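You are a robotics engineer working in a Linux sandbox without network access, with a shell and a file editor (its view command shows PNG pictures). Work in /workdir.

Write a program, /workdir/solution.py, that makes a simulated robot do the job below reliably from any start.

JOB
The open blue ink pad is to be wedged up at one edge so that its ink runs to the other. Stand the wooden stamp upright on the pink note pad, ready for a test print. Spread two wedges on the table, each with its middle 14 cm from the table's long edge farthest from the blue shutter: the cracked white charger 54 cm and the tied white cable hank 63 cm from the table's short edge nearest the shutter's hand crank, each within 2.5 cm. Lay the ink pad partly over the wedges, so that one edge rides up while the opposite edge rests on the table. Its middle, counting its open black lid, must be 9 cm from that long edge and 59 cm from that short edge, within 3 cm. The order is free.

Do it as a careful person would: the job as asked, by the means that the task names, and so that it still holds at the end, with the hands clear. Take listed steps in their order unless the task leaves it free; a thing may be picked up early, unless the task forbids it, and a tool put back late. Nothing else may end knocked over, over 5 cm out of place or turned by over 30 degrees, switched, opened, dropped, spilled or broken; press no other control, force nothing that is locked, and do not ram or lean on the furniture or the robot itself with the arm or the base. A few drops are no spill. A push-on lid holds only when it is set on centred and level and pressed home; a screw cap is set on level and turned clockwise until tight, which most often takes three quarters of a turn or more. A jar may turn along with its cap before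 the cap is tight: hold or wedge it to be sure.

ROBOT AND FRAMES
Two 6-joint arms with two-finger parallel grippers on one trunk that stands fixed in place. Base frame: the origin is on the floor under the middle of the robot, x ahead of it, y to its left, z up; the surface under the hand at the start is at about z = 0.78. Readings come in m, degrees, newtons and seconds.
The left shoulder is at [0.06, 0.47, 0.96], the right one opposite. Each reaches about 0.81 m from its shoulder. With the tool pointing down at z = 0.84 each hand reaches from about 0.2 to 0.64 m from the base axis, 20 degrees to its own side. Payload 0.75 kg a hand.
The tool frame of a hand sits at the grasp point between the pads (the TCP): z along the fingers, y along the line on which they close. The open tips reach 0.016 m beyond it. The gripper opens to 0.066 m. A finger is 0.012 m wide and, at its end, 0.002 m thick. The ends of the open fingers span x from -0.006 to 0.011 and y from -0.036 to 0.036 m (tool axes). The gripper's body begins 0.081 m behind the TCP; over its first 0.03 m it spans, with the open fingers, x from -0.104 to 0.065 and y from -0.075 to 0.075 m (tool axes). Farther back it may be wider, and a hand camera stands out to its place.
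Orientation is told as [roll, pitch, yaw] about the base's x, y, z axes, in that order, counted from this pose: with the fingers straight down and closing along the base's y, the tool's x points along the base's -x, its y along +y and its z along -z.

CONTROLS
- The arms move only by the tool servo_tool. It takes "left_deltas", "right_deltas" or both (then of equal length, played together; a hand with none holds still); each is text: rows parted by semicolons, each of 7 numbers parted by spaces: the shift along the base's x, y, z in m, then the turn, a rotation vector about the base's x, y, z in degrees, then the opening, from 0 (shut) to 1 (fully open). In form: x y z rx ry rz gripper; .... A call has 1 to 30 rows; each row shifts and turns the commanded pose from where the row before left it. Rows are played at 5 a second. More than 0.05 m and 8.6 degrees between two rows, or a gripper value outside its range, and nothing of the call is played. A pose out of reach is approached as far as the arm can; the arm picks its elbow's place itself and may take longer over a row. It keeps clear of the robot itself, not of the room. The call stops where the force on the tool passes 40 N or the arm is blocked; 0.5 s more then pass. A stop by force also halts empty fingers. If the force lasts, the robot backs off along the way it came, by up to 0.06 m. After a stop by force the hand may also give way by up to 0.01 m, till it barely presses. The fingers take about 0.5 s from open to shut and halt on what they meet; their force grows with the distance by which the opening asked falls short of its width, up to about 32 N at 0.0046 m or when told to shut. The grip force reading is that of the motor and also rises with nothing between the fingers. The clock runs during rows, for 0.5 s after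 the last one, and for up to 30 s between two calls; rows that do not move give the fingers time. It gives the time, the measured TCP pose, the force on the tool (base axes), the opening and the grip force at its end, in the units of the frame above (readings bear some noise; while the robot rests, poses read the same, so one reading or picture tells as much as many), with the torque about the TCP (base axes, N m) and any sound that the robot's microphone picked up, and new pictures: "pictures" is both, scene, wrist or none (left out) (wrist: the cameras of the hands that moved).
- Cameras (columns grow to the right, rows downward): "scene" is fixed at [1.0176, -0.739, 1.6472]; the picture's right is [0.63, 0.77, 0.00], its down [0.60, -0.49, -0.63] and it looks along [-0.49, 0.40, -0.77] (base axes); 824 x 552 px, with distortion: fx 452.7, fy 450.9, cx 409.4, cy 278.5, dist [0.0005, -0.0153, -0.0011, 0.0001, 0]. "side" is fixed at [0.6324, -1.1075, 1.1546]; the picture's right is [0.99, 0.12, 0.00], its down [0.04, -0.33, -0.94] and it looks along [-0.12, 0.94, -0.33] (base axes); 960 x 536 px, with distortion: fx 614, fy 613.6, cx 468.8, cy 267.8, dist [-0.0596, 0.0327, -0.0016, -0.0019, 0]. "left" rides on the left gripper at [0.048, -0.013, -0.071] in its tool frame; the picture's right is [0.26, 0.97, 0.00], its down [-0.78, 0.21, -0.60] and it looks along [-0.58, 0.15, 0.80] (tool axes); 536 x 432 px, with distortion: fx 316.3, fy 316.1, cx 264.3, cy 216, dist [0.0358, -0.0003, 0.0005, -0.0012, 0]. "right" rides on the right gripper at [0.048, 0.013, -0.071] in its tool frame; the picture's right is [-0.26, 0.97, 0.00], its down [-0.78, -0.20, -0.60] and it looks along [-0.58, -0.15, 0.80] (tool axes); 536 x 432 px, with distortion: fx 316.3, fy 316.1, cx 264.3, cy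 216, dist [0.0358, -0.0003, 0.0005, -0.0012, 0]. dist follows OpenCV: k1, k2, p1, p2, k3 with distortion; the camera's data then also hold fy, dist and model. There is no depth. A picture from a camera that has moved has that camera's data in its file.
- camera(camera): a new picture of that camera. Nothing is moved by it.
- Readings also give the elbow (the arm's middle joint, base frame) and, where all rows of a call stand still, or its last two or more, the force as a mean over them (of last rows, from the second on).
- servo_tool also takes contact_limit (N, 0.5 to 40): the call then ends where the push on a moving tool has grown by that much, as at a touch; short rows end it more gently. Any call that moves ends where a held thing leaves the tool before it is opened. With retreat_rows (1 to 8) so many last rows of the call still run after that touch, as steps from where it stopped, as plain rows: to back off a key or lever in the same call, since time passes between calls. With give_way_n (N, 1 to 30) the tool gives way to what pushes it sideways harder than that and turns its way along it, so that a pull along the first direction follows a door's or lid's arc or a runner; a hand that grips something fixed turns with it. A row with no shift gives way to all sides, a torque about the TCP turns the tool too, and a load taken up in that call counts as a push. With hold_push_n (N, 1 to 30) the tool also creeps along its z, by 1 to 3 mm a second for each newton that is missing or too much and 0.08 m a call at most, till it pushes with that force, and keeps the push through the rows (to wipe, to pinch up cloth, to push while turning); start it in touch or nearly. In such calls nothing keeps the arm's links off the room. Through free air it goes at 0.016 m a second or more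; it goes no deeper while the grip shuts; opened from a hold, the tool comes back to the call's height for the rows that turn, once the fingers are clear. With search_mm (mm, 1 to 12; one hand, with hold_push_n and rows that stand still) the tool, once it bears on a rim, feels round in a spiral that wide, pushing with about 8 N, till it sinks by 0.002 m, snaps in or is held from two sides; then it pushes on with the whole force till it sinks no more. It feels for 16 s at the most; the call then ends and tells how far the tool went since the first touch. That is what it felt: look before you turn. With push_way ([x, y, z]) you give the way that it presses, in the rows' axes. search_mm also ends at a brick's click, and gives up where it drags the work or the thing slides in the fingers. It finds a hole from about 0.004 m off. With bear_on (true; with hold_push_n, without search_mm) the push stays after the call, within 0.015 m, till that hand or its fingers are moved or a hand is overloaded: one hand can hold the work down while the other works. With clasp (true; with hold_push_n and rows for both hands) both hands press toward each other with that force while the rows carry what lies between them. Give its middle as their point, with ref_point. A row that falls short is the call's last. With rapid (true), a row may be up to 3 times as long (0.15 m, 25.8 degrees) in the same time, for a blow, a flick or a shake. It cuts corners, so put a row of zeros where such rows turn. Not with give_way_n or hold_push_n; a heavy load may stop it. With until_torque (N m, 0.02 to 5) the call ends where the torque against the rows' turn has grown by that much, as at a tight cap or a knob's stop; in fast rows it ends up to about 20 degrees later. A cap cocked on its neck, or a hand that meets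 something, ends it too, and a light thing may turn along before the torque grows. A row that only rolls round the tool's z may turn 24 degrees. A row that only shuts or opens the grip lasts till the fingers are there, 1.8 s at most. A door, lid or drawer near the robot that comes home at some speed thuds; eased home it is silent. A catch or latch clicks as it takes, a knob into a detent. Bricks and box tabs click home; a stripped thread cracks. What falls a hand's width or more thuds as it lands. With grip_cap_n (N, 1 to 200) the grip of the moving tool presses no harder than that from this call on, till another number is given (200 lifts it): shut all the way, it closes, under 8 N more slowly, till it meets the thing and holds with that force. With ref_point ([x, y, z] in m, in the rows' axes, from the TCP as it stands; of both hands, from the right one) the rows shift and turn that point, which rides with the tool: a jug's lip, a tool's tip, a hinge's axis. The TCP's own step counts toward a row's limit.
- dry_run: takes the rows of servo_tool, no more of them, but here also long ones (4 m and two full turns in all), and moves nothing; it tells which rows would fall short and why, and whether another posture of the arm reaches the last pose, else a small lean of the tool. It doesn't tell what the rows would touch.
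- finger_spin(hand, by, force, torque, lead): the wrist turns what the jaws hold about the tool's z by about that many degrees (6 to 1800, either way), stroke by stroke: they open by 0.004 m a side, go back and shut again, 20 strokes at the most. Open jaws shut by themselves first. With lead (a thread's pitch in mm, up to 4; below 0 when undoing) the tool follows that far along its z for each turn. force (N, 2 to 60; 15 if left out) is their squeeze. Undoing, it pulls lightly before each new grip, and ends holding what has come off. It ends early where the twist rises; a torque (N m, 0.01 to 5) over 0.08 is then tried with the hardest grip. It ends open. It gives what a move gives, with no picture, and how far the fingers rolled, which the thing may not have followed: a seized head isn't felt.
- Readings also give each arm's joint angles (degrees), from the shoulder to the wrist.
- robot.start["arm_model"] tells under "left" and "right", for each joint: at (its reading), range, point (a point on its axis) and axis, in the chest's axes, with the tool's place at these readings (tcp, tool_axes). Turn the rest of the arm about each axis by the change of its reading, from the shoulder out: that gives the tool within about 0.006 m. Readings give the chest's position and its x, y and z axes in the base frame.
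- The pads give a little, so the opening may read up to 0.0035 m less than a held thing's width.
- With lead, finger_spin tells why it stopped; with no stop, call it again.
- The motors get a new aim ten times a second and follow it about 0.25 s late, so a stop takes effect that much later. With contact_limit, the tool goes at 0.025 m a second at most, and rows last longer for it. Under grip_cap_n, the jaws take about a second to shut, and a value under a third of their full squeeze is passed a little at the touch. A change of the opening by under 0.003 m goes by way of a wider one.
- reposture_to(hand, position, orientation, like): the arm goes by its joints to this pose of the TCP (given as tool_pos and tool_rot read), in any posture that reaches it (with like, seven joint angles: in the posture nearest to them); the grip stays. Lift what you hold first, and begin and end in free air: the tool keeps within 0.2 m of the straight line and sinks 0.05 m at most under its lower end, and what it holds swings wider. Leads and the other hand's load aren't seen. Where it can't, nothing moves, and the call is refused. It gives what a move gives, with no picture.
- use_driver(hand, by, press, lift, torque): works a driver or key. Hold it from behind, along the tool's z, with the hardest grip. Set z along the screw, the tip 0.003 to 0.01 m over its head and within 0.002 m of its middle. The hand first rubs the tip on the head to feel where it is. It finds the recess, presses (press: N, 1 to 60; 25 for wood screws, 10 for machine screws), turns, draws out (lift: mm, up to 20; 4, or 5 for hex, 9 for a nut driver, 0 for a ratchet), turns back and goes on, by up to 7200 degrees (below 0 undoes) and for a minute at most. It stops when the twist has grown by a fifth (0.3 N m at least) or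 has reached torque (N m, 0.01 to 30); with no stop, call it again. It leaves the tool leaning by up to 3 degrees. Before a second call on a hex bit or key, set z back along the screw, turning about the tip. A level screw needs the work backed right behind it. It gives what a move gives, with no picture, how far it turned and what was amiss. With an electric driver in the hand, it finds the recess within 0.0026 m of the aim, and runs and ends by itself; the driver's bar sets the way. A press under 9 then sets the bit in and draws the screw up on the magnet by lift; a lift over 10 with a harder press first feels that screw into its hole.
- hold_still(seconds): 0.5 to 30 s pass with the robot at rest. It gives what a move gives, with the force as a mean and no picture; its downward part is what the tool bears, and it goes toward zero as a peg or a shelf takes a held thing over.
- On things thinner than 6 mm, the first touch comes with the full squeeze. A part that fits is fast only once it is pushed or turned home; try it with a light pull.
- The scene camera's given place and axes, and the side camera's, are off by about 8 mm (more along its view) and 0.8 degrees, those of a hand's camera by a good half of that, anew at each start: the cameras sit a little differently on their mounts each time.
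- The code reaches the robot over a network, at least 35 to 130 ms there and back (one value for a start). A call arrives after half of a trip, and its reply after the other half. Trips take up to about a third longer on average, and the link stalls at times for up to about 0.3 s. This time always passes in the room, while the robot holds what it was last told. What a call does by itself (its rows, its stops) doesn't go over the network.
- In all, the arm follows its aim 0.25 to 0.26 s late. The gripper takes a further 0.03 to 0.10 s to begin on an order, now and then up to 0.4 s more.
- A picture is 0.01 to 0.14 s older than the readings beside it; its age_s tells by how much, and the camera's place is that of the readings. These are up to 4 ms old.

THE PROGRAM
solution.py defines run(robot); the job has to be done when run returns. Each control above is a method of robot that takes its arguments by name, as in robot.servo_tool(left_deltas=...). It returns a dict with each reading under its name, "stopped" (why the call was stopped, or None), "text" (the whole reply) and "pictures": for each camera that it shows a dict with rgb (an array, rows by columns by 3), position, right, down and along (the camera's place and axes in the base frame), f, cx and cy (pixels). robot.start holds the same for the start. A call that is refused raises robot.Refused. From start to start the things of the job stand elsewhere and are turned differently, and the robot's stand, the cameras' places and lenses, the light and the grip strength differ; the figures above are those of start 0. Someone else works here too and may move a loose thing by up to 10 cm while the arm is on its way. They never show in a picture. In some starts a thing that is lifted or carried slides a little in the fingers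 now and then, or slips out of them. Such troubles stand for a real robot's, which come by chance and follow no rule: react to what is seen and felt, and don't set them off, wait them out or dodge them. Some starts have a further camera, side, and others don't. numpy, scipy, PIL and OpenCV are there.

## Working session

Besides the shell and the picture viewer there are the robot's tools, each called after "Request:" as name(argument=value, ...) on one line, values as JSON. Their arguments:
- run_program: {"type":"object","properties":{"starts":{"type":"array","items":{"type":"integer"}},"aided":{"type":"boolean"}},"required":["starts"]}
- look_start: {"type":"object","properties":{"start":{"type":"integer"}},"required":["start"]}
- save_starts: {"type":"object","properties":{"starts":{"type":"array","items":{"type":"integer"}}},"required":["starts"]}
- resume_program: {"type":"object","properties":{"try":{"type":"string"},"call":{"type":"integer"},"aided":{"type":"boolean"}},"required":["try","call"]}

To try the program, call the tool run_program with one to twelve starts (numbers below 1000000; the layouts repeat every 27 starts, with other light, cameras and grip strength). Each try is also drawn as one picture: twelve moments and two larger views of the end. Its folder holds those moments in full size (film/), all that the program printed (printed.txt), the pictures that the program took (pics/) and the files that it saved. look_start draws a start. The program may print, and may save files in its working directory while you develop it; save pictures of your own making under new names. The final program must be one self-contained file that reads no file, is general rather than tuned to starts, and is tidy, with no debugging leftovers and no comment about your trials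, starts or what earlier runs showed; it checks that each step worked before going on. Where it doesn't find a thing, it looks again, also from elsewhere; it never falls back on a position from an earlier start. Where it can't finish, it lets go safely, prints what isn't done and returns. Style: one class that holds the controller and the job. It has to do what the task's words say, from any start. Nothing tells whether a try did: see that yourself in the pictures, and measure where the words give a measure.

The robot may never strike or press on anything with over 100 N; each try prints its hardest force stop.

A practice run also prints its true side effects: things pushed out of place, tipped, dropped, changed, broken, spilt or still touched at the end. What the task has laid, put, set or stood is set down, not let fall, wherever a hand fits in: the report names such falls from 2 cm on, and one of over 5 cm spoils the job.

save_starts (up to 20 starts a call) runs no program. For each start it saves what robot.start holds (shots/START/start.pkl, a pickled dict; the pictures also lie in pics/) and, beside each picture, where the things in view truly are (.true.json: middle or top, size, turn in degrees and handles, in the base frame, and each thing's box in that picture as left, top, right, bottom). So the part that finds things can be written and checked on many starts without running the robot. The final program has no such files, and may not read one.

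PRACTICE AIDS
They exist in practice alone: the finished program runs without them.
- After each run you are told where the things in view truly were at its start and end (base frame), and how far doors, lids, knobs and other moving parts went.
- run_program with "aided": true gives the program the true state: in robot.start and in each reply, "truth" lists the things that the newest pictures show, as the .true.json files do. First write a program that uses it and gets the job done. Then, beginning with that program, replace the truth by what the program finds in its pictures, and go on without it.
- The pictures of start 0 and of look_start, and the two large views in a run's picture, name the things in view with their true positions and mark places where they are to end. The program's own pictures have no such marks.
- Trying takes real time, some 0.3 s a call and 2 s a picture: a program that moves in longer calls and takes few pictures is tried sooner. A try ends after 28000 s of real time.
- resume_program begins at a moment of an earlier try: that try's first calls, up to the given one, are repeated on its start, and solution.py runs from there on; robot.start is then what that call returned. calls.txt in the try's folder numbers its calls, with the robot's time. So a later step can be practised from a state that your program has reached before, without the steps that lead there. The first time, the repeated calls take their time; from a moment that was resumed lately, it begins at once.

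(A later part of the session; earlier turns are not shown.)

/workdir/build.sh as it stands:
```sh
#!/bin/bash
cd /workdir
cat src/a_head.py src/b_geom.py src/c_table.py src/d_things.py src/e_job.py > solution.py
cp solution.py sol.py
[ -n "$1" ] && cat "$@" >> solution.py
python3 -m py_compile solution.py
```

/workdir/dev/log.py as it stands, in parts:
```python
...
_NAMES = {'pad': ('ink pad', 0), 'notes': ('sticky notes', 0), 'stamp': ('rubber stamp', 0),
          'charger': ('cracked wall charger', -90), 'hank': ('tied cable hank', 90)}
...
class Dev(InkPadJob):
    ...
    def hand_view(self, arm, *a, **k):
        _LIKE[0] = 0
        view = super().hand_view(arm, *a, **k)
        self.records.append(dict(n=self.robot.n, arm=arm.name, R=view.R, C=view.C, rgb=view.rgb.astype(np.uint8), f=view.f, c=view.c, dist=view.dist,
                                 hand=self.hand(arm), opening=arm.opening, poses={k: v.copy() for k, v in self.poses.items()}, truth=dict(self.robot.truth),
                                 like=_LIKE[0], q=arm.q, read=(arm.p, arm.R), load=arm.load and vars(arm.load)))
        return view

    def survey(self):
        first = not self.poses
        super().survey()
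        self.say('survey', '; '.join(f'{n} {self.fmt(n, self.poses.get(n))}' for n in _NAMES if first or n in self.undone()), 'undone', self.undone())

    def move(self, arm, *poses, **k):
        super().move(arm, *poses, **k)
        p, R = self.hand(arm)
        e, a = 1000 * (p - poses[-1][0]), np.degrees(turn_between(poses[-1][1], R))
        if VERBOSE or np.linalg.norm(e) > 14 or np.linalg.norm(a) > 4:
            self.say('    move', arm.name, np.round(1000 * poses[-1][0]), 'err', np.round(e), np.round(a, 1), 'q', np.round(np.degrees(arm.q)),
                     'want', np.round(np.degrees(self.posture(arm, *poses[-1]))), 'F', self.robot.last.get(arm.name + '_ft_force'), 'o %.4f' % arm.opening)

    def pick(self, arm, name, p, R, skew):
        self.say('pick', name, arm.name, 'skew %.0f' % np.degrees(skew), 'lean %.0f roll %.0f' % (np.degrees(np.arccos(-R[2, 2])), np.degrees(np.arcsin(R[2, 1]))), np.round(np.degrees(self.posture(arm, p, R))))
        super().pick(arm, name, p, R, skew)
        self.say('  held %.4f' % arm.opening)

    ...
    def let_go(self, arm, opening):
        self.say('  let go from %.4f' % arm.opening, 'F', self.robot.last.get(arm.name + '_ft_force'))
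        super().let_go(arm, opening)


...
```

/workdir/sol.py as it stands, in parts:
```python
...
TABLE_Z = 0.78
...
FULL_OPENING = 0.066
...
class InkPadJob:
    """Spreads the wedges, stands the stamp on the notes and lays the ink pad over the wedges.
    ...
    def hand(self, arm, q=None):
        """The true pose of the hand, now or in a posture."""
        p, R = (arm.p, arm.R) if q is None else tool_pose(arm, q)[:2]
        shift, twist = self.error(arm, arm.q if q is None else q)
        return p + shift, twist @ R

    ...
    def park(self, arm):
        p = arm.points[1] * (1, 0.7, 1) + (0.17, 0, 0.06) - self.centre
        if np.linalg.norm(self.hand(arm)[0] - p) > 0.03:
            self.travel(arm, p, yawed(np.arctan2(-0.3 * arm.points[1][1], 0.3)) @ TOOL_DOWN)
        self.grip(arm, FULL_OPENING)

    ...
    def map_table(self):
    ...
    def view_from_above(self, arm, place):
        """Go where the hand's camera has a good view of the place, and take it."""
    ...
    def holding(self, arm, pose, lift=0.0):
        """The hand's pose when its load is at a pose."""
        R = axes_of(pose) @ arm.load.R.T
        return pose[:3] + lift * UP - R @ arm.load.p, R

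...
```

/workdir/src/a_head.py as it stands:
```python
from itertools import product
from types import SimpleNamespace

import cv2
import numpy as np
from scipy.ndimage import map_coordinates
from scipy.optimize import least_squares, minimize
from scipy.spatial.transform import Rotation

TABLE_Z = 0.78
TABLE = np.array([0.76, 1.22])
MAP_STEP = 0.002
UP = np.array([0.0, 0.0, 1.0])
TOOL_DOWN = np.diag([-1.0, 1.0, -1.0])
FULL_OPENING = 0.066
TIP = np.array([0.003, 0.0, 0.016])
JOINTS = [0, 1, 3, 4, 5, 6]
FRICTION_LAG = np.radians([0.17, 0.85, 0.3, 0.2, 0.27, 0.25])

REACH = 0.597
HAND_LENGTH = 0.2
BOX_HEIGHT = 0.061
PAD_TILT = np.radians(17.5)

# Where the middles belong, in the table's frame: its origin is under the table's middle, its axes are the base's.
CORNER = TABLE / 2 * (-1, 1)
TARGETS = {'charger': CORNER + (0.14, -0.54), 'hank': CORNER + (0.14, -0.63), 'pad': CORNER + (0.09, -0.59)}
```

```bash
cd /workdir; for s in 4 7 1 2; do grep -v -E 'survey|let go' runs/012_start$s/printed.txt | sed 's/^\[[0-9]* [0-9]*s\] *//' | cut -c1-120; echo; done
```

```text
TRIAL 0.25 0
down     pad [-180.  300.   61.] tilt 0 yaw 0 tip [-0.2 -1.6 14.3] o 0.0229 Fz 17.7 rot [-0. -0. 15.]
shut     pad [-181.  300.   60.] tilt 0 yaw 16 tip [ 1.7 -1.6 15.1] o 0.0021 Fz 18.0 rot [-0. -1. 15.]
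lifted   pad [-184.  300.   68.] tilt 1 yaw 0 tip [ 1.1 -1.3 14.3] o 0.0021 Fz -10.2 rot [ 0.  1. -1.]
carried  pad [-181.  302.   74.] tilt 0 yaw 0 tip [ 1.4 -1.8 14.9] o 0.0021 Fz -2.4 rot [ 0. -0. -0.]
set      pad [-179.  299.   61.] tilt 0 yaw 0 tip [ 1.1 -1.1 14.2] o 0.0021 Fz 7.8 rot [-0. -1. -0.]
raised   pad [-183.  298.   68.] tilt 1 yaw 0 tip [ 0.9  1.5 14.3] o 0.0081 Fz -11.1 rot [ 0.  1. -0.]
HANGS
spread   pad [-182.  297.   61.] tilt 0 yaw 1 tip [ 1.4 21.7 14.5] o 0.0498 Fz -0.9 rot [-0. -0.  0.]
rolled   pad [-181.  300.   61.] tilt 0 yaw 0 tip [ 0.9 20.4  9.9] o 0.0497 Fz 9.3 rot [-11.   0.  -0.]
levered  pad [-181.  300.   61.] tilt 0 yaw 0 tip [ 1.7 22.2 15.9] o 0.0493 Fz 16.2 rot [-24.  -0.   1.]
raised2  pad [-183.  300.   61.] tilt 0 yaw 1 tip [-1.2 19.5 24.1] o 0.0496 Fz -8.6 rot [-24.   1.  -0.]
TRIAL 0.0 1
down     pad [-183.  300.   61.] tilt 0 yaw 1 tip [ 0.5 -1.3 14.6] o 0.0240 Fz 16.8 rot [ 0. -0.  1.]
relief   pad [-183.  300.   61.] tilt 0 yaw 1 tip [ 0.5 -1.4 15.2] o 0.0242 Fz 5.1 rot [ 0. -0.  1.]
shut     pad [-183.  300.   61.] tilt 0 yaw 1 tip [ 0.2 -1.5 15.2] o 0.0021 Fz 2.2 rot [ 1. -0.  1.]
lifted   pad [-184.  300.   68.] tilt 1 yaw 1 tip [-0.1 -1.3 14.7] o 0.0021 Fz -9.2 rot [0. 1. 0.]
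carried  pad [-181.  299.   71.] tilt 0 yaw 0 tip [ 0.1 -1.5 15.2] o 0.0021 Fz -0.9 rot [-0.  0. -0.]
set      pad [-179.  300.   61.] tilt 0 yaw 1 tip [-0.1 -1.4 14.5] o 0.0021 Fz 12.7 rot [ 0. -0.  0.]
raised   pad [-180.  298.   61.] tilt 0 yaw 1 tip [-1.4 -0.3 25.3] o 0.0083 Fz -8.5 rot [-0.  0. -0.]
TRIAL -0.4 0
down     pad [-180.  298.   61.] tilt 0 yaw 1 tip [-0.6 -1.2 14.3] o 0.0236 Fz 16.4 rot [ -0.  -0. -22.]
shut     pad [-176.  298.   61.] tilt 0 yaw -20 tip [-3.9 -0.7 14.1] o 0.0020 Fz 14.4 rot [ -0.  -1. -21.]
lifted   pad [-178.  301.   68.] tilt 1 yaw -1 tip [-4.  -1.8 15.1] o 0.0020 Fz -10.6 rot [ 0.  1. -1.]
carried  pad [-176.  301.   75.] tilt 0 yaw 0 tip [-3.8 -1.8 14.6] o 0.0020 Fz -2.2 rot [-0.  0.  0.]
set      pad [-174.  300.   60.] tilt 0 yaw 0 tip [-4.5 -1.7 14.9] o 0.0020 Fz 9.4 rot [ 0. -1. -0.]
raised   pad [-178.  298.   68.] tilt 1 yaw 0 tip [-3.6  0.7 14.8] o 0.0083 Fz -10.0 rot [ 0.  0. -0.]
HANGS
spread   pad [-177.  297.   61.] tilt 0 yaw 0 tip [-4.6 21.3 14.5] o 0.0505 Fz 2.7 rot [-0.  0.  0.]
rolled   pad [-175.  298.   60.] tilt 0 yaw 1 tip [-4.3 20.6 10.3] o 0.0508 Fz 6.6 rot [-11.  -0.   0.]
levered  pad [-176.  299.   61.] tilt 0 yaw 1 tip [-4.  22.4 15.8] o 0.0496 Fz 11.5 rot [-25.  -0.   0.]
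raised2  pad [-177.  301.   61.] tilt 0 yaw 1 tip [-5.2 23.1 22.9] o 0.0502 Fz -10.2 rot [-24.   1.   0.]
TRIAL 0.25 1
down     pad [-177.  301.   61.] tilt 0 yaw 1 tip [ 1.4 -2.  14.9] o 0.0235 Fz 9.9 rot [-0. -0. 15.]
relief   pad [-178.  301.   61.] tilt 0 yaw 1 tip [ 0.3 -1.3 15. ] o 0.0235 Fz 3.2 rot [ 0.  0. 15.]
shut     pad [-180.  302.   61.] tilt 0 yaw 16 tip [ 0.9 -2.2 15.3] o 0.0020 Fz 0.4 rot [ 0.  1. 15.]
lifted   pad [-182.  302.   69.] tilt 2 yaw 0 tip [ 1.8 -2.1 14.8] o 0.0020 Fz -9.8 rot [ 0.  1. -0.]
carried  pad [-180.  300.   74.] tilt 2 yaw 0 tip [ 1.6 -2.2 14.8] o 0.0020 Fz -1.2 rot [-0.  0.  0.]
set      pad [-180.  301.   61.] tilt 0 yaw 0 tip [ 1.2 -1.7 15.2] o 0.0020 Fz 12.4 rot [ 0. -0.  0.]
raised   pad [-181.  303.   61.] tilt 0 yaw 0 tip [ 0.2 -6.  26.8] o 0.0083 Fz -9.5 rot [-0.  0. -0.]
TRIAL 0 0
down     pad [-180.  303.   60.] tilt 0 yaw 0 tip [-1.2 -2.1 15.1] o 0.0234 Fz 13.7 rot [-0. -0. -0.]
shut     pad [-179.  303.   60.] tilt 0 yaw 0 tip [-1.7 -1.7 14.9] o 0.0022 Fz 8.2 rot [-0. -0. -0.]
lifted   pad [-181.  301.   69.] tilt 1 yaw 0 tip [-1.8 -2.1 14.1] o 0.0022 Fz -9.5 rot [1. 1. 0.]
carried  pad [-180.  302.   70.] tilt 0 yaw 0 tip [-1.  -1.8 14.6] o 0.0022 Fz -1.7 rot [-0. -0. -0.]
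set      pad [-176.  301.   61.] tilt 0 yaw 0 tip [-1.9 -2.3 13.8] o 0.0022 Fz 9.6 rot [ 0. -0. -0.]
raised   pad [-179.  299.   69.] tilt 1 yaw 0 tip [-1.6  0.7 14.6] o 0.0084 Fz -10.0 rot [0. 1. 0.]
HANGS
spread   pad [-178.  298.   61.] tilt 0 yaw 0 tip [-1.8 21.4 14.7] o 0.0498 Fz -2.7 rot [ 0. -0. -0.]
rolled   pad [-179.  298.   61.] tilt 0 yaw 0 tip [-1.8 20.2  9.8] o 0.0498 Fz 6.8 rot [-11.  -0.   0.]
levered  pad [-179.  299.   61.] tilt 0 yaw 0 tip [-1.  21.8 15.1] o 0.0492 Fz 11.4 rot [-24.   0.   0.]
raised2  pad [-179.  299.   61.] tilt 0 yaw 0 tip [-2.6 22.8 24.8] o 0.0496 Fz -9.0 rot [-24.   0.  -0.]
cpu 22 s, robot 221 s, calls 144

TRIAL 0.25 0
down     pad [-180.  245.   60.] tilt 0 yaw 0 tip [ 1.2 -1.9 14.7] o 0.0240 Fz 6.9 rot [-0. -0. 14.]
shut     pad [-181.  243.   60.] tilt 0 yaw 14 tip [ 2.6 -0.7 14.5] o 0.0024 Fz 11.0 rot [ 0. -1. 14.]
lifted   pad [-188.  244.   67.] tilt 1 yaw 1 tip [ 2.5 -2.  14. ] o 0.0024 Fz -6.5 rot [-0.  1.  0.]
carried  pad [-185.  243.   72.] tilt 0 yaw 0 tip [ 2.5 -2.3 14.1] o 0.0024 Fz -1.4 rot [-0.  0.  0.]
set      pad [-181.  245.   61.] tilt 0 yaw 1 tip [ 2.3 -1.5 13.9] o 0.0024 Fz 8.9 rot [-0. -0.  0.]
raised   pad [-187.  240.   69.] tilt 1 yaw 0 tip [ 2.3  1.1 14.1] o 0.0081 Fz -9.4 rot [ 0.  1. -0.]
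HANGS
spread   pad [-185.  240.   61.] tilt 0 yaw 0 tip [ 2.9 22.  14.3] o 0.0507 Fz -0.6 rot [-0. -0. -0.]
rolled   pad [-184.  242.   61.] tilt 0 yaw 0 tip [ 2.7 21.7  9.5] o 0.0509 Fz -0.3 rot [-11.   0.   0.]
levered  pad [-182.  242.   61.] tilt 0 yaw 0 tip [ 2.1 24.2 14.9] o 0.0500 Fz 3.3 rot [-24.  -1.   1.]
raised2  pad [-184.  242.   61.] tilt 0 yaw 1 tip [-1.6 23.7 21.6] o 0.0503 Fz -8.6 rot [-24.   1.  -0.]
TRIAL 0.0 1
down     pad [-183.  241.   60.] tilt 0 yaw 1 tip [-1.  -0.8 14.6] o 0.0238 Fz 12.0 rot [-0. -0.  1.]
relief   pad [-183.  241.   60.] tilt 0 yaw 1 tip [-1.2 -0.6 14.7] o 0.0244 Fz 2.0 rot [-0. -0.  1.]
shut     pad [-185.  242.   61.] tilt 0 yaw 1 tip [-0.9 -1.9 14.2] o 0.0023 Fz -0.1 rot [0. 0. 1.]
lifted   pad [-182.  245.   68.] tilt 1 yaw 0 tip [-1.4 -1.3 14.4] o 0.0023 Fz -8.0 rot [ 1.  1. -0.]
carried  pad [-181.  245.   73.] tilt 1 yaw 0 tip [-1.1 -1.4 14.7] o 0.0023 Fz -0.1 rot [-0. -0.  0.]
set      pad [-179.  244.   61.] tilt 0 yaw 1 tip [-1.3 -1.4 14.1] o 0.0023 Fz 5.4 rot [-0. -1.  0.]
raised   pad [-179.  242.   61.] tilt 0 yaw 1 tip [-4.  -0.  22.7] o 0.0083 Fz -7.9 rot [ 0.  1. -0.]
TRIAL -0.4 0
down     pad [-179.  242.   61.] tilt 0 yaw 1 tip [ 0.5 -4.3 14.2] o 0.0238 Fz 7.8 rot [ -0.  -0. -22.]
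shut     pad [-176.  239.   61.] tilt 0 yaw -22 tip [-2.5 -1.7 13.8] o 0.0021 Fz 6.0 rot [ -0.  -0. -22.]
lifted   pad [-182.  248.   67.] tilt 1 yaw 0 tip [-1.9 -2.  14.3] o 0.0021 Fz -5.5 rot [1. 1. 0.]
carried  pad [-180.  243.   73.] tilt 0 yaw 0 tip [-1.6 -1.8 14.7] o 0.0021 Fz -1.1 rot [ 0.  0. -0.]
set      pad [-178.  245.   61.] tilt 0 yaw 0 tip [-1.7 -1.9 13.7] o 0.0021 Fz 6.8 rot [-0. -1.  0.]
raised   pad [-183.  242.   67.] tilt 1 yaw 0 tip [-1.7  0.5 14.4] o 0.0081 Fz -8.9 rot [ 0.  1. -0.]
HANGS
spread   pad [-179.  241.   61.] tilt 0 yaw 1 tip [-2.2 21.9 14.5] o 0.0503 Fz -1.8 rot [ 0. -0.  0.]
rolled   pad [-179.  243.   62.] tilt 1 yaw 0 tip [-1.9 22.   9.5] o 0.0503 Fz -2.2 rot [-11.  -0.   0.]
levered  pad [-179.  243.   61.] tilt 0 yaw 0 tip [-1.5 22.4 15.3] o 0.0499 Fz 1.7 rot [-24.  -0.   0.]
raised2  pad [-179.  243.   61.] tilt 0 yaw 1 tip [-5.8 21.7 24.1] o 0.0500 Fz -8.5 rot [-24.   1.  -0.]
TRIAL 0.25 1
down     pad [-179.  242.   61.] tilt 0 yaw 1 tip [ 0.4 -1.  14. ] o 0.0240 Fz 9.3 rot [ 0. -0. 15.]
relief   pad [-179.  242.   61.] tilt 0 yaw 1 tip [-0.2 -0.5 13.7] o 0.0244 Fz 1.3 rot [ 0. -0. 15.]
shut     pad [-182.  242.   61.] tilt 0 yaw 15 tip [ 2.5 -0.5 14. ] o 0.0021 Fz 0.3 rot [ 0.  0. 15.]
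lifted   pad [-187.  245.   65.] tilt 1 yaw 0 tip [ 1.9 -1.6 13.9] o 0.0021 Fz -9.1 rot [0. 2. 0.]
carried  pad [-184.  243.   73.] tilt 1 yaw 0 tip [ 1.8 -1.7 14.1] o 0.0021 Fz -0.9 rot [-0. -0.  0.]
set      pad [-183.  245.   61.] tilt 0 yaw 0 tip [ 2.4 -2.  14.1] o 0.0021 Fz 8.0 rot [-0.  0.  0.]
raised   pad [-183.  243.   61.] tilt 0 yaw 0 tip [-0.2  0.7 22.8] o 0.0081 Fz -7.2 rot [ 0.  0. -0.]
TRIAL 0 0
down     pad [-182.  243.   61.] tilt 0 yaw 0 tip [-0.4 -1.8 13.6] o 0.0237 Fz 9.4 rot [-0. -0.  0.]
shut     pad [-182.  243.   60.] tilt 0 yaw 0 tip [ 0.  -1.5 14.4] o 0.0020 Fz 7.7 rot [ 0. -0. -0.]
lifted   pad [-184.  244.   66.] tilt 1 yaw 0 tip [ 0.3 -1.8 14.2] o 0.0020 Fz -9.0 rot [ 0.  1. -0.]
carried  pad [-181.  245.   74.] tilt 0 yaw 0 tip [-0.3 -1.9 14.1] o 0.0020 Fz 0.0 rot [-0. -0.  0.]
set      pad [-180.  244.   61.] tilt 0 yaw 0 tip [ 0.6 -1.8 13.8] o 0.0020 Fz 8.8 rot [-0. -0. -0.]
raised   pad [-185.  240.   69.] tilt 1 yaw 0 tip [ 0.8  1.6 14.1] o 0.0081 Fz -8.1 rot [ 0.  1. -0.]
HANGS
spread   pad [-182.  240.   61.] tilt 0 yaw 1 tip [ 0.6 22.1 13.9] o 0.0503 Fz -1.8 rot [-0. -0.  0.]
rolled   pad [-181.  242.   61.] tilt 0 yaw 1 tip [ 0.4 21.8 10. ] o 0.0504 Fz -1.0 rot [-11.  -0.   0.]
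levered  pad [-180.  243.   61.] tilt 0 yaw 1 tip [ 0.8 23.4 15.4] o 0.0504 Fz 2.6 rot [-24.  -1.   0.]
raised2  pad [-182.  243.   61.] tilt 0 yaw 1 tip [-3.8 21.8 21.4] o 0.0502 Fz -9.8 rot [-23.   2.   0.]
cpu 25 s, robot 243 s, calls 143

TRIAL 0.25 0
down     pad [-180.  238.   60.] tilt 0 yaw 0 tip [-1.4 -1.6 14.9] o 0.0239 Fz 10.6 rot [ 0.  0. 14.]
shut     pad [-182.  236.   61.] tilt 0 yaw 14 tip [ 1.  -0.6 14.1] o 0.0020 Fz 10.7 rot [-0. -0. 14.]
lifted   pad [-182.  237.   70.] tilt 1 yaw 1 tip [ 0.5 -0.2 14.5] o 0.0020 Fz -6.2 rot [0. 1. 0.]
  [17] STOP stopped in row 4 (left hand): the held thing left the tool; the commanded pose is now the measured one
LOST     pad [-182.  227.   61.] tilt 0 yaw 0 tip [ 0.8 -5.6 25.8] o 0.0001 Fz -2.6 rot [ 0. -0. -0.]
TRIAL 0.0 1
down     pad [-182.  227.   61.] tilt 0 yaw 0 tip [ 0.5 -1.5 14.3] o 0.0234 Fz 13.6 rot [-0. -1. -0.]
relief   pad [-182.  227.   61.] tilt 0 yaw 0 tip [ 0.2 -1.4 14.4] o 0.0237 Fz 1.0 rot [-0. -0. -0.]
shut     pad [-183.  226.   61.] tilt 0 yaw 0 tip [ 0.3 -0.1 14.7] o 0.0020 Fz 0.4 rot [-0. -0. -0.]
lifted   pad [-183.  238.   62.] tilt 1 yaw 0 tip [-0.6 -0.5 14.7] o 0.0020 Fz -9.0 rot [ 0.  1. -0.]
  [35] STOP stopped in row 6 (left hand): the held thing left the tool; the commanded pose is now the measured one
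LOST     pad [-181.  239.   61.] tilt 0 yaw 0 tip [-1.2 -5.3 24.5] o 0.0001 Fz 1.1 rot [-0.  0. -0.]
TRIAL -0.4 0
down     pad [-181.  239.   61.] tilt 0 yaw 0 tip [ 1.8 -4.5 13.9] o 0.0237 Fz 13.4 rot [ -1.  -0. -23.]
shut     pad [-178.  234.   61.] tilt 0 yaw -25 tip [-0.2 -0.2 14.3] o 0.0022 Fz 12.6 rot [ -1.  -1. -24.]
lifted   pad [-183.  241.   64.] tilt 1 yaw 1 tip [-0.8 -0.3 13.9] o 0.0019 Fz -7.8 rot [1. 1. 1.]
carried  pad [-179.  238.   72.] tilt 0 yaw 0 tip [-1.2  0.1 14.3] o 0.0019 Fz -2.1 rot [ 0. -0.  0.]
set      pad [-179.  236.   61.] tilt 0 yaw 0 tip [-0.6 -0.2 14. ] o 0.0019 Fz 4.8 rot [-0. -0. -0.]
raised   pad [-183.  235.   67.] tilt 1 yaw 0 tip [-0.9  2.2 13.8] o 0.0080 Fz -8.8 rot [0. 1. 0.]
HANGS
spread   pad [-180.  233.   62.] tilt 0 yaw 1 tip [-1.4 23.1 13.8] o 0.0502 Fz -3.5 rot [-0.  0.  0.]
rolled   pad [-180.  235.   61.] tilt 0 yaw 1 tip [-1.5 23.  12.1] o 0.0502 Fz -2.7 rot [-11.  -0.   0.]
levered  pad [-180.  235.   61.] tilt 0 yaw 0 tip [-0.  22.9 15.6] o 0.0502 Fz -0.5 rot [-24.  -1.   0.]
raised2  pad [-180.  235.   61.] tilt 0 yaw 1 tip [-2.2 24.6 27.2] o 0.0498 Fz -7.6 rot [-24.   1.   0.]
TRIAL 0.25 1
down     pad [-180.  235.   60.] tilt 0 yaw 1 tip [ 0.6 -1.3 14.5] o 0.0235 Fz 10.8 rot [-0. -0. 16.]
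relief   pad [-180.  235.   61.] tilt 0 yaw 1 tip [ 0.4 -1.  14.2] o 0.0237 Fz 1.0 rot [-0. -0. 16.]
shut     pad [-182.  233.   61.] tilt 0 yaw 16 tip [ 2.1  0.9 13.9] o 0.0021 Fz 1.8 rot [-0. -0. 16.]
lifted   pad [-184.  237.   70.] tilt 1 yaw 0 tip [ 2.5 -0.2 13.7] o 0.0021 Fz -2.9 rot [0. 1. 0.]
  [88] STOP stopped in row 5 (left hand): the held thing left the tool; the commanded pose is now the measured one
LOST     pad [-183.  220.   61.] tilt 0 yaw 0 tip [ 1.9  1.6 26.4] o 0.0000 Fz -1.5 rot [ 0. -0. -0.]
TRIAL 0 0
down     pad [-183.  220.   61.] tilt 0 yaw 0 tip [ 1.6 -1.6 13.8] o 0.0238 Fz 8.7 rot [ 0. -0.  0.]
shut     pad [-182.  218.   61.] tilt 0 yaw 0 tip [ 1.3  0.1 14.1] o 0.0018 Fz 14.2 rot [ 0. -1.  0.]
lifted   pad [-185.  237.   64.] tilt 1 yaw 0 tip [ 1.2 -0.2 13.8] o 0.0018 Fz -5.6 rot [0. 1. 0.]
carried  pad [-183.  233.   72.] tilt 0 yaw 0 tip [ 1.7  0.  13.5] o 0.0018 Fz -2.4 rot [-0.  0.  0.]
set      pad [-181.  238.   62.] tilt 1 yaw 0 tip [ 1.5 -0.6 13.8] o 0.0018 Fz 5.5 rot [ 0. -0. -0.]
raised   pad [-183.  234.   69.] tilt 1 yaw 0 tip [ 1.1  2.2 13.7] o 0.0082 Fz -8.7 rot [ 0.  1. -0.]
HANGS
spread   pad [-182.  233.   62.] tilt 0 yaw 0 tip [ 0.6 23.4 13.4] o 0.0501 Fz -2.7 rot [-0.  0.  0.]
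rolled   pad [-183.  234.   61.] tilt 0 yaw 0 tip [ 2.6 22.6  9.8] o 0.0502 Fz -3.2 rot [-11.  -0.   0.]
levered  pad [-183.  234.   61.] tilt 0 yaw 0 tip [ 2.6 24.7 15.7] o 0.0501 Fz -3.3 rot [-25.  -0.   0.]
raised2  pad [-183.  234.   61.] tilt 0 yaw 0 tip [ 0.3 24.7 26.2] o 0.0499 Fz -9.0 rot [-24.   1.   0.]
cpu 22 s, robot 198 s, calls 123

TRIAL 0.25 0
down     pad [-239.  200.   61.] tilt 0 yaw 0 tip [ 0.  -1.4 13.7] o 0.0237 Fz 10.3 rot [-0. -0. 14.]
shut     pad [-240.  198.   61.] tilt 0 yaw 14 tip [ 1.5  0.3 13.9] o 0.0023 Fz 12.0 rot [ 0. -1. 14.]
lifted   pad [-244.  198.   67.] tilt 2 yaw 0 tip [ 1.  -0.9 14.5] o 0.0023 Fz -7.3 rot [-0.  1.  0.]
carried  pad [-242.  198.   73.] tilt 1 yaw 1 tip [ 1.1 -0.3 14. ] o 0.0023 Fz -2.5 rot [-0.  0.  0.]
set      pad [-239.  199.   61.] tilt 0 yaw 0 tip [ 0.4 -0.6 13.6] o 0.0023 Fz 4.3 rot [ 0. -0. -1.]
raised   pad [-245.  198.   67.] tilt 1 yaw 0 tip [ 0.9  2.2 14. ] o 0.0083 Fz -8.8 rot [ 0.  1. -0.]
HANGS
spread   pad [-241.  195.   61.] tilt 0 yaw 0 tip [ 0.5 23.5 14.2] o 0.0505 Fz 0.5 rot [ 0. -0. -0.]
rolled   pad [-242.  197.   61.] tilt 0 yaw 0 tip [ 1.  23.  10.4] o 0.0505 Fz -0.8 rot [-11.   0.   0.]
levered  pad [-240.  195.   61.] tilt 0 yaw 0 tip [ 1.2 26.  15.9] o 0.0504 Fz 0.2 rot [-24.  -1.  -0.]
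raised2  pad [-242.  196.   61.] tilt 0 yaw 0 tip [-1.9 24.4 22.8] o 0.0504 Fz -9.5 rot [-24.   1.   0.]
TRIAL 0.0 1
down     pad [-241.  196.   61.] tilt 0 yaw 0 tip [-0.4 -2.3 13.8] o 0.0237 Fz 10.9 rot [-1. -0.  0.]
relief   pad [-241.  196.   61.] tilt 0 yaw 0 tip [-0.3 -2.  14.3] o 0.0237 Fz 5.7 rot [-1. -0.  0.]
shut     pad [-241.  196.   61.] tilt 0 yaw 0 tip [ 0.1 -1.2 14.2] o 0.0020 Fz 4.1 rot [-0. -0. -0.]
lifted   pad [-243.  202.   65.] tilt 1 yaw 0 tip [ 0.1 -0.8 14.3] o 0.0020 Fz -8.3 rot [ 1.  1. -0.]
carried  pad [-241.  197.   73.] tilt 1 yaw 0 tip [-0.2 -0.6 14.6] o 0.0020 Fz -1.0 rot [0. 0. 0.]
set      pad [-240.  199.   61.] tilt 0 yaw 0 tip [ 0.1 -1.  14.3] o 0.0020 Fz 10.2 rot [-1. -0.  0.]
raised   pad [-240.  198.   61.] tilt 0 yaw 1 tip [-1.4  2.6 20.2] o 0.0083 Fz -8.4 rot [ 1.  0. -0.]
TRIAL -0.4 0
down     pad [-240.  198.   61.] tilt 0 yaw 1 tip [-0.1 -2.5 14.1] o 0.0238 Fz 8.2 rot [ -0.  -0. -22.]
shut     pad [-238.  196.   61.] tilt 0 yaw -23 tip [-2.  -0.5 13.8] o 0.0021 Fz 8.1 rot [  0.  -0. -23.]
lifted   pad [-240.  201.   67.] tilt 1 yaw 1 tip [-1.7 -1.5 14.1] o 0.0021 Fz -8.6 rot [0. 1. 1.]
carried  pad [-238.  200.   73.] tilt 0 yaw 0 tip [-2.2 -1.2 13.8] o 0.0021 Fz -2.2 rot [0. 0. 0.]
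set      pad [-237.  199.   61.] tilt 0 yaw 0 tip [-1.7 -1.  14. ] o 0.0021 Fz 4.9 rot [-0. -0. -0.]
raised   pad [-241.  198.   67.] tilt 1 yaw 1 tip [-2.1  1.4 14.4] o 0.0082 Fz -9.2 rot [0. 1. 0.]
HANGS
spread   pad [-238.  197.   61.] tilt 0 yaw 0 tip [-2.1 23.3 14.2] o 0.0499 Fz -0.3 rot [-0. -0.  0.]
rolled   pad [-238.  198.   61.] tilt 0 yaw 0 tip [-1.7 21.9  9.8] o 0.0500 Fz -1.0 rot [-11.   0.   0.]
levered  pad [-237.  196.   61.] tilt 0 yaw 0 tip [-1.4 24.8 15.5] o 0.0503 Fz 1.4 rot [-25.  -1.   0.]
raised2  pad [-239.  196.   61.] tilt 0 yaw 1 tip [-5.6 23.9 23.1] o 0.0506 Fz -8.8 rot [-24.   1.  -0.]
TRIAL 0.25 1
down     pad [-238.  196.   60.] tilt 0 yaw 1 tip [-0.5 -1.1 15.1] o 0.0233 Fz 9.3 rot [ 0. -0. 15.]
relief   pad [-238.  196.   60.] tilt 0 yaw 1 tip [-0.7 -0.7 15.3] o 0.0239 Fz 2.6 rot [ 0.  0. 15.]
shut     pad [-241.  196.   61.] tilt 0 yaw 15 tip [ 1.4 -0.1 14.2] o 0.0021 Fz 2.9 rot [ 0.  0. 15.]
lifted   pad [-245.  199.   62.] tilt 0 yaw 0 tip [ 1.8 -0.9 14.5] o 0.0021 Fz -5.6 rot [0. 1. 0.]
carried  pad [-243.  199.   72.] tilt 1 yaw 1 tip [ 1.9 -1.  14.2] o 0.0021 Fz -0.5 rot [-0.  0.  0.]
set      pad [-240.  199.   61.] tilt 0 yaw 0 tip [ 1.9 -1.3 14.5] o 0.0021 Fz 11.4 rot [-0. -1. -0.]
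raised   pad [-241.  199.   61.] tilt 0 yaw 0 tip [-0.2  0.5 22.7] o 0.0083 Fz -8.8 rot [0. 1. 0.]
TRIAL 0 0
down     pad [-240.  198.   60.] tilt 0 yaw 0 tip [-0.9 -0.9 15. ] o 0.0236 Fz 8.6 rot [ 0.  0. -0.]
shut     pad [-239.  198.   60.] tilt 0 yaw 0 tip [-0.7 -1.  14.7] o 0.0020 Fz 7.7 rot [ 0. -0. -0.]
lifted   pad [-241.  200.   63.] tilt 1 yaw 0 tip [-1.2 -0.7 14.8] o 0.0020 Fz -8.9 rot [0. 1. 0.]
carried  pad [-240.  199.   74.] tilt 0 yaw 0 tip [-0.9 -1.  13.9] o 0.0020 Fz -2.3 rot [-0.  0.  0.]
set      pad [-238.  199.   61.] tilt 0 yaw 0 tip [-1.4 -1.  13.9] o 0.0020 Fz 7.7 rot [ 0. -1. -0.]
raised   pad [-241.  198.   67.] tilt 1 yaw 1 tip [-0.8  2.  13.7] o 0.0083 Fz -6.9 rot [1. 1. 1.]
HANGS
spread   pad [-239.  198.   61.] tilt 0 yaw 0 tip [-1.5 22.1 14.5] o 0.0502 Fz -2.3 rot [0. 0. 0.]
rolled   pad [-240.  198.   61.] tilt 0 yaw 0 tip [-0.8 22.  10.1] o 0.0503 Fz -1.8 rot [-11.  -0.   0.]
levered  pad [-239.  196.   61.] tilt 0 yaw 0 tip [-0.1 24.3 15.1] o 0.0500 Fz 1.9 rot [-24.  -0.   1.]
raised2  pad [-240.  197.   61.] tilt 0 yaw 0 tip [-2.6 23.7 23.8] o 0.0501 Fz -9.0 rot [-24.   1.  -0.]
cpu 25 s, robot 242 s, calls 144
```

```bash
cd /workdir; cat > exp/p3.py <<'E'


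class Exp(Dev):
    def true(self, name):
        t = self.robot.truth[_NAMES[name][0]]
        c = np.array(t['centre']) - np.r_[self.robot.truth['packing table']['top'][:2], 0]
        return c, t['yaw'], t['tilt']

    def rel(self, arm, name):
        self.hand_view(arm, measure=False)
        p, R = self.hand(arm)
        c, yaw, tilt = self.true(name)
        return np.r_[1000 * (c - p), yaw - np.degrees(np.arctan2(-R[0, 1], R[1, 1])), tilt, arm.opening * 1000]

    def run(self):
        for arm in self.arms:
            self.park(arm)
        self.map_table()
        self.survey()
        for name in ('charger', 'stamp'):
            home = self.poses[name].copy()
            for trial in range(6):
                plan = self.plan(name, [(0, home)], self.arms)
                arm = plan.arm
                self.view_from_above(arm, home)
                c, yaw, tilt = self.true(name)
                if tilt > 5:
                    print('TOPPLED')
                    break
                self.poses[name] = np.r_[c[:2], TABLE_Z, 0, 0, np.radians(yaw + _NAMES[name][1])]
                plan = self.plan(name, [(0, home)], [arm])
                self.inspect = lambda *a: True
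                try:
                    InkPadJob.pick(self, arm, name, *plan.pick)
                    a = self.rel(arm, name)
                    p0, R0 = self.hand(arm)
                    out = []
                    for k in range(2):
                        self.move(arm, (p0 + (-0.04, 0, 0.004), R0), (p0 + (0.0, 0, 0.004), R0), (p0 + (-0.04, 0, 0.004), R0), (p0, R0))
                        out.append(np.round(self.rel(arm, name) - a).astype(int))
                    print(name, trial, *out)
                    self.move(arm, self.holding(arm, home, -0.002), step=0.004)
                except RuntimeError as e:
                    print(name, trial, 'LOST', str(e)[22:45])
                InkPadJob.let_go(self, arm, FULL_OPENING)


Dev = Exp
E
./build.sh dev/log.py exp/p3.py
```

```text
(no output)
```

Request:
run_program(starts=[1,7], aided=true)

```text
start 1: the program ran to its end; ended at 386 s after 211 calls; force stops 0; side effects: none; picture: runs/013_start1/film.png
truly, at the start (base frame, m): rubber stamp middle [0.609, -0.251, 0.819], turned 65.0 degrees; sticky notes middle [0.456, -0.285, 0.785], turned -46.0 degrees; cracked wall charger middle [0.536, -0.142, 0.793], turned -115.0 degrees; packing table top [0.68, 0.0, 0.78], turned -90.0 degrees; tied cable hank middle [0.587, 0.055, 0.788], turned -90.0 degrees; ink pad middle [0.5, 0.238, 0.849], turned 0.0 degrees; flap of the unsealed speaker box middle [0.5, 0.173, 0.812], turned to 0.0 degrees (shut 0.0, open 70.0); unsealed speaker box middle [0.5, 0.238, 0.811], turned 0.0 degrees; curled stray label middle [0.638, 0.028, 0.78], turned 115.0 degrees; curled stray label end middle [0.644, 0.031, 0.784], turned to -64.0 degrees (shut 0.0, open 90.0); label sheet middle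 [0.706, 0.075, 0.78], turned -83.0 degrees
truly, at the end (base frame, m): rubber stamp middle [0.613, -0.25, 0.819], turned 68.0 degrees; sticky notes middle [0.456, -0.285, 0.785], turned -46.0 degrees; cracked wall charger middle [0.536, -0.143, 0.793], turned -111.0 degrees; packing table top [0.68, 0.0, 0.78], turned -90.0 degrees; tied cable hank middle [0.587, 0.055, 0.788], turned -90.0 degrees; ink pad middle [0.5, 0.238, 0.849], turned 0.0 degrees; flap of the sealed speaker box marked f middle [0.708, -0.281, 0.874], turned to -0.0 degrees (shut 0.0, open 70.0); seal label middle [0.707, -0.282, 0.899], turned 94.0 degrees; seal label middle [0.707, -0.279, 0.837], turned 97.0 degrees; flap of the sealed speaker box marked d middle [0.709, -0.28, 0.812], turned to 0.0 degrees (shut 0.0, open 70.0); flap of the loosely sealed speaker box middle [0.707, -0.372, 0.874], turned to -0.0 degrees (shut 0.0, open 70.0); flap of the sealed speaker box marked e middle [0.708, -0.366, 0.812], turned to 0.0 degrees (shut 0.0, open 70.0); pocket speaker middle [0.779, -0.275, 0.867], turned -86.0 degrees; sealed speaker box marked f middle [0.773, -0.276, 0.872], turned -86.0 degrees; sealed speaker box marked d middle [0.774, -0.272, 0.811], turned -83.0 degrees; loosely sealed speaker box middle [0.772, -0.366, 0.872], turned -85.0 degrees
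truly, parts that move: flap of the unsealed speaker box turns from 0 (shut) to 70 (open) degrees: 0 at the start, 0 to 0 on the way, 0 at the end; curled stray label end turns from 0 (shut) to 90 (open) degrees: -64 at the start, -64 to -64 on the way, -64 at the end; end of the label in the tenth column of the first  turns from 0 (shut) to 90 (open) degrees: -0 at the start, -0 to -0 on the way, -0 at the end; end of the label in the ninth column of the first  turns from 0 (shut) to 90 (open) degrees: -0 at the start, -0 to -0 on the way, -0 at the end; flap of the sealed speaker box marked f turns from 0 (shut) to 70 (open) degrees: -0 at the start, -0 to -0 on the way, -0 at the end; flap of the sealed speaker box marked d turns from 0 (shut) to 70 (open) degrees: 0 at the start, 0 to 0 on the way, 0 at the end; flap of the sealed speaker box marked e turns from 0 (shut) to 70 (open) degrees: 0 at the start, 0 to 0 on the way, 0 at the end; seal end of the sealed speaker box marked f turns from 0 (shut) to 90 (open) degrees: 90 at the start, 90 to 90 on the way, 90 at the end
[4 8s] survey pad -181 238 69 r0 p0 y0 | err -1 0 -0 y0 tilt0; notes -225 -287 5 r0 p0 y-136 | err -1 -2 -0 y-90 tilt0; stamp -72 -252 39 r0 p0 y65 | err -1 -1 -0 y-0 tilt0; charger -145 -143 13 r0 p0 y159 | err -1 -1 -0 y4 tilt0; hank -94 54 8 r0 p0 y-180 | err -1 -1 -0 y-180 tilt0 undone ['charger', 'hank', 'stamp', 'pad']
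charger 0 [1 1 0 0 0 0] [0 0 0 0 0 0]
charger 1 [-1  0  0  0  0  0] [0 0 0 0 0 0]
charger 2 [-1  1  0  0 -1  0] [-1  0  0  0 -1  0]
charger 3 [ 0 -1 -1  0 -1  0] [ 1 -1 -3  0 -2  0]
charger 4 [ 0  0 -1  0  0  0] [0 0 0 0 0 0]
charger 5 [ 0  0 -1  0  0  0] [ 0  0 -1  0  0  0]
stamp 0 [ 1  0 -1  0  0  0] [ 0 -1 -1  0  0  0]
stamp 1 [ 1  0 -1  0  0  0] [ 1  0 -1  0  1  0]
stamp 2 [0 0 0 1 0 0] [ 0  0 -1  0  0  0]
stamp 3 [ 0 -1  0  1  0  0] [-1  0 -1  0  1  0]
stamp 4 [ 0  1 -1  0  0  0] [ 0  0 -2  0  1  0]
stamp 5 [ 0  1 -1  0  0  0] [1 0 0 2 1 0]
cpu 36 s, robot 386 s, calls 211

start 7: the program ran to its end; ended at 369 s after 208 calls; force stops 0; side effects: none; picture: runs/013_start7/film.png
truly, at the start (base frame, m): rubber stamp middle [0.475, -0.358, 0.819], turned -94.0 degrees; sticky notes middle [0.441, -0.126, 0.785], turned 106.0 degrees; cracked wall charger middle [0.513, -0.241, 0.793], turned 85.0 degrees; packing table top [0.63, 0.05, 0.78], turned -90.0 degrees; tied cable hank middle [0.519, 0.02, 0.788], turned -90.0 degrees; ink pad middle [0.45, 0.295, 0.849], turned 0.0 degrees; seal label middle [0.657, -0.232, 0.899], turned 94.0 degrees; seal end of the sealed speaker box marked f middle [0.661, -0.232, 0.903], turned to 90.0 degrees (shut 0.0, open 90.0); flap of the sealed speaker box marked f middle [0.658, -0.231, 0.874], turned to -0.0 degrees (shut 0.0, open 70.0); seal end of the loosely sealed speaker box middle [0.657, -0.321, 0.907], turned to 22.0 degrees (shut 0.0, open 90.0); seal label middle [0.655, -0.321, 0.899], turned 95.0 degrees; seal label middle [0.657, -0.229, 0.837], turned 97.0 degrees; flap of the loosely sealed speaker box middle [0.657, -0.322, 0.874], turned to -0.0 degrees (shut 0.0,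 open 70.0); flap of the unsealed speaker box middle [0.45, 0.23, 0.812], turned to 0.0 degrees (shut 0.0, open 70.0); flap of the sealed speaker box marked d middle [0.659, -0.23, 0.812], turned to 0.0 degrees (shut 0.0, open 70.0); seal label middle [0.657, -0.319, 0.837], turned 96.0 degrees
truly, at the end (base frame, m): rubber stamp middle [0.473, -0.358, 0.819], turned -94.0 degrees; sticky notes middle [0.441, -0.126, 0.785], turned 106.0 degrees; cracked wall charger middle [0.513, -0.239, 0.793], turned 87.0 degrees; packing table top [0.63, 0.05, 0.78], turned -90.0 degrees; tied cable hank middle [0.519, 0.02, 0.788], turned -90.0 degrees; ink pad middle [0.45, 0.295, 0.849], turned 0.0 degrees; seal label middle [0.655, -0.321, 0.899], turned 95.0 degrees; flap of the loosely sealed speaker box middle [0.657, -0.322, 0.874], turned to -0.0 degrees (shut 0.0, open 70.0); seal end of the loosely sealed speaker box middle [0.657, -0.321, 0.907], turned to 22.0 degrees (shut 0.0, open 90.0); seal label middle [0.657, -0.319, 0.837], turned 96.0 degrees; flap of the sealed speaker box marked e middle [0.658, -0.316, 0.812], turned to 0.0 degrees (shut 0.0, open 70.0); seal label middle [0.657, -0.232, 0.899], turned 94.0 degrees; flap of the sealed speaker box marked f middle [0.658, -0.231, 0.874], turned to -0.0 degrees (shut 0.0, open 70.0); seal label middle [0.657, -0.229, 0.837], turned 97.0 degrees; flap of the sealed speaker box marked d middle [0.659, -0.23, 0.812], turned to 0.0 degrees (shut 0.0, open 70.0); loosely sealed speaker box middle [0.722, -0.316, 0.872], turned -85.0 degrees
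truly, parts that move: seal end of the sealed speaker box marked f turns from 0 (shut) to 90 (open) degrees: 90 at the start, 90 to 90 on the way, 90 at the end; flap of the sealed speaker box marked f turns from 0 (shut) to 70 (open) degrees: -0 at the start, -0 to -0 on the way, -0 at the end; seal end of the loosely sealed speaker box turns from 0 (shut) to 90 (open) degrees: 22 at the start, 22 to 22 on the way, 22 at the end; flap of the loosely sealed speaker box turns from 0 (shut) to 70 (open) degrees: -0 at the start, -0 to -0 on the way, -0 at the end; flap of the unsealed speaker box turns from 0 (shut) to 70 (open) degrees: 0 at the start, 0 to 0 on the way, 0 at the end; flap of the sealed speaker box marked d turns from 0 (shut) to 70 (open) degrees: 0 at the start, 0 to 0 on the way, 0 at the end; flap of the sealed speaker box marked e turns from 0 (shut) to 70 (open) degrees: 0 at the start, 0 to 0 on the way, 0 at the end
[4 6s] survey pad -182 245 69 r0 p0 y0 | err -2 -0 -0 y0 tilt0; notes -190 -178 5 r0 p0 y-163 | err -1 -2 -0 y91 tilt0; stamp -158 -410 39 r0 p0 y-94 | err -3 -2 -0 y-0 tilt0; charger -118 -291 13 r0 p0 y-4 | err -1 0 -0 y1 tilt0; hank -112 -32 8 r0 p0 y-180 | err -1 -2 -0 y-180 tilt0 undone ['charger', 'hank', 'stamp', 'pad']
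charger 0 [ 0  0  1 -1 -1  0] [0 0 0 0 0 0]
charger 1 [0 1 0 0 0 0] [ 0  1  1 -1  0  0]
charger 2 [ 0  0  0 -1 -1  0] [ 0  0  0 -1  0  0]
charger 3 [0 0 0 0 0 0] [1 0 0 0 0 0]
charger 4 [1 0 0 0 0 0] [ 0  0 -1  0  0  0]
charger 5 [0 0 0 0 0 0] [ 0  0 -1  0  0  0]
stamp 0 [ 1 -2  2  0  4 -1] [ 2 -3  1  1  4 -1]
stamp 1 [ 1  0  0  0 -1  0] [0 0 0 0 0 0]
stamp 2 [ 0 -1  0  0  0  0] [ 0 -1  0 -1  0  0]
stamp 3 [ 0  0  0  0 -1  0] [ 0 -1  0  0 -1  0]
stamp 4 [1 0 0 0 0 0] [1 0 1 0 0 0]
stamp 5 [ 0  0  0  0 -1  0] [0 1 0 0 0 0]
cpu 36 s, robot 369 s, calls 208
```

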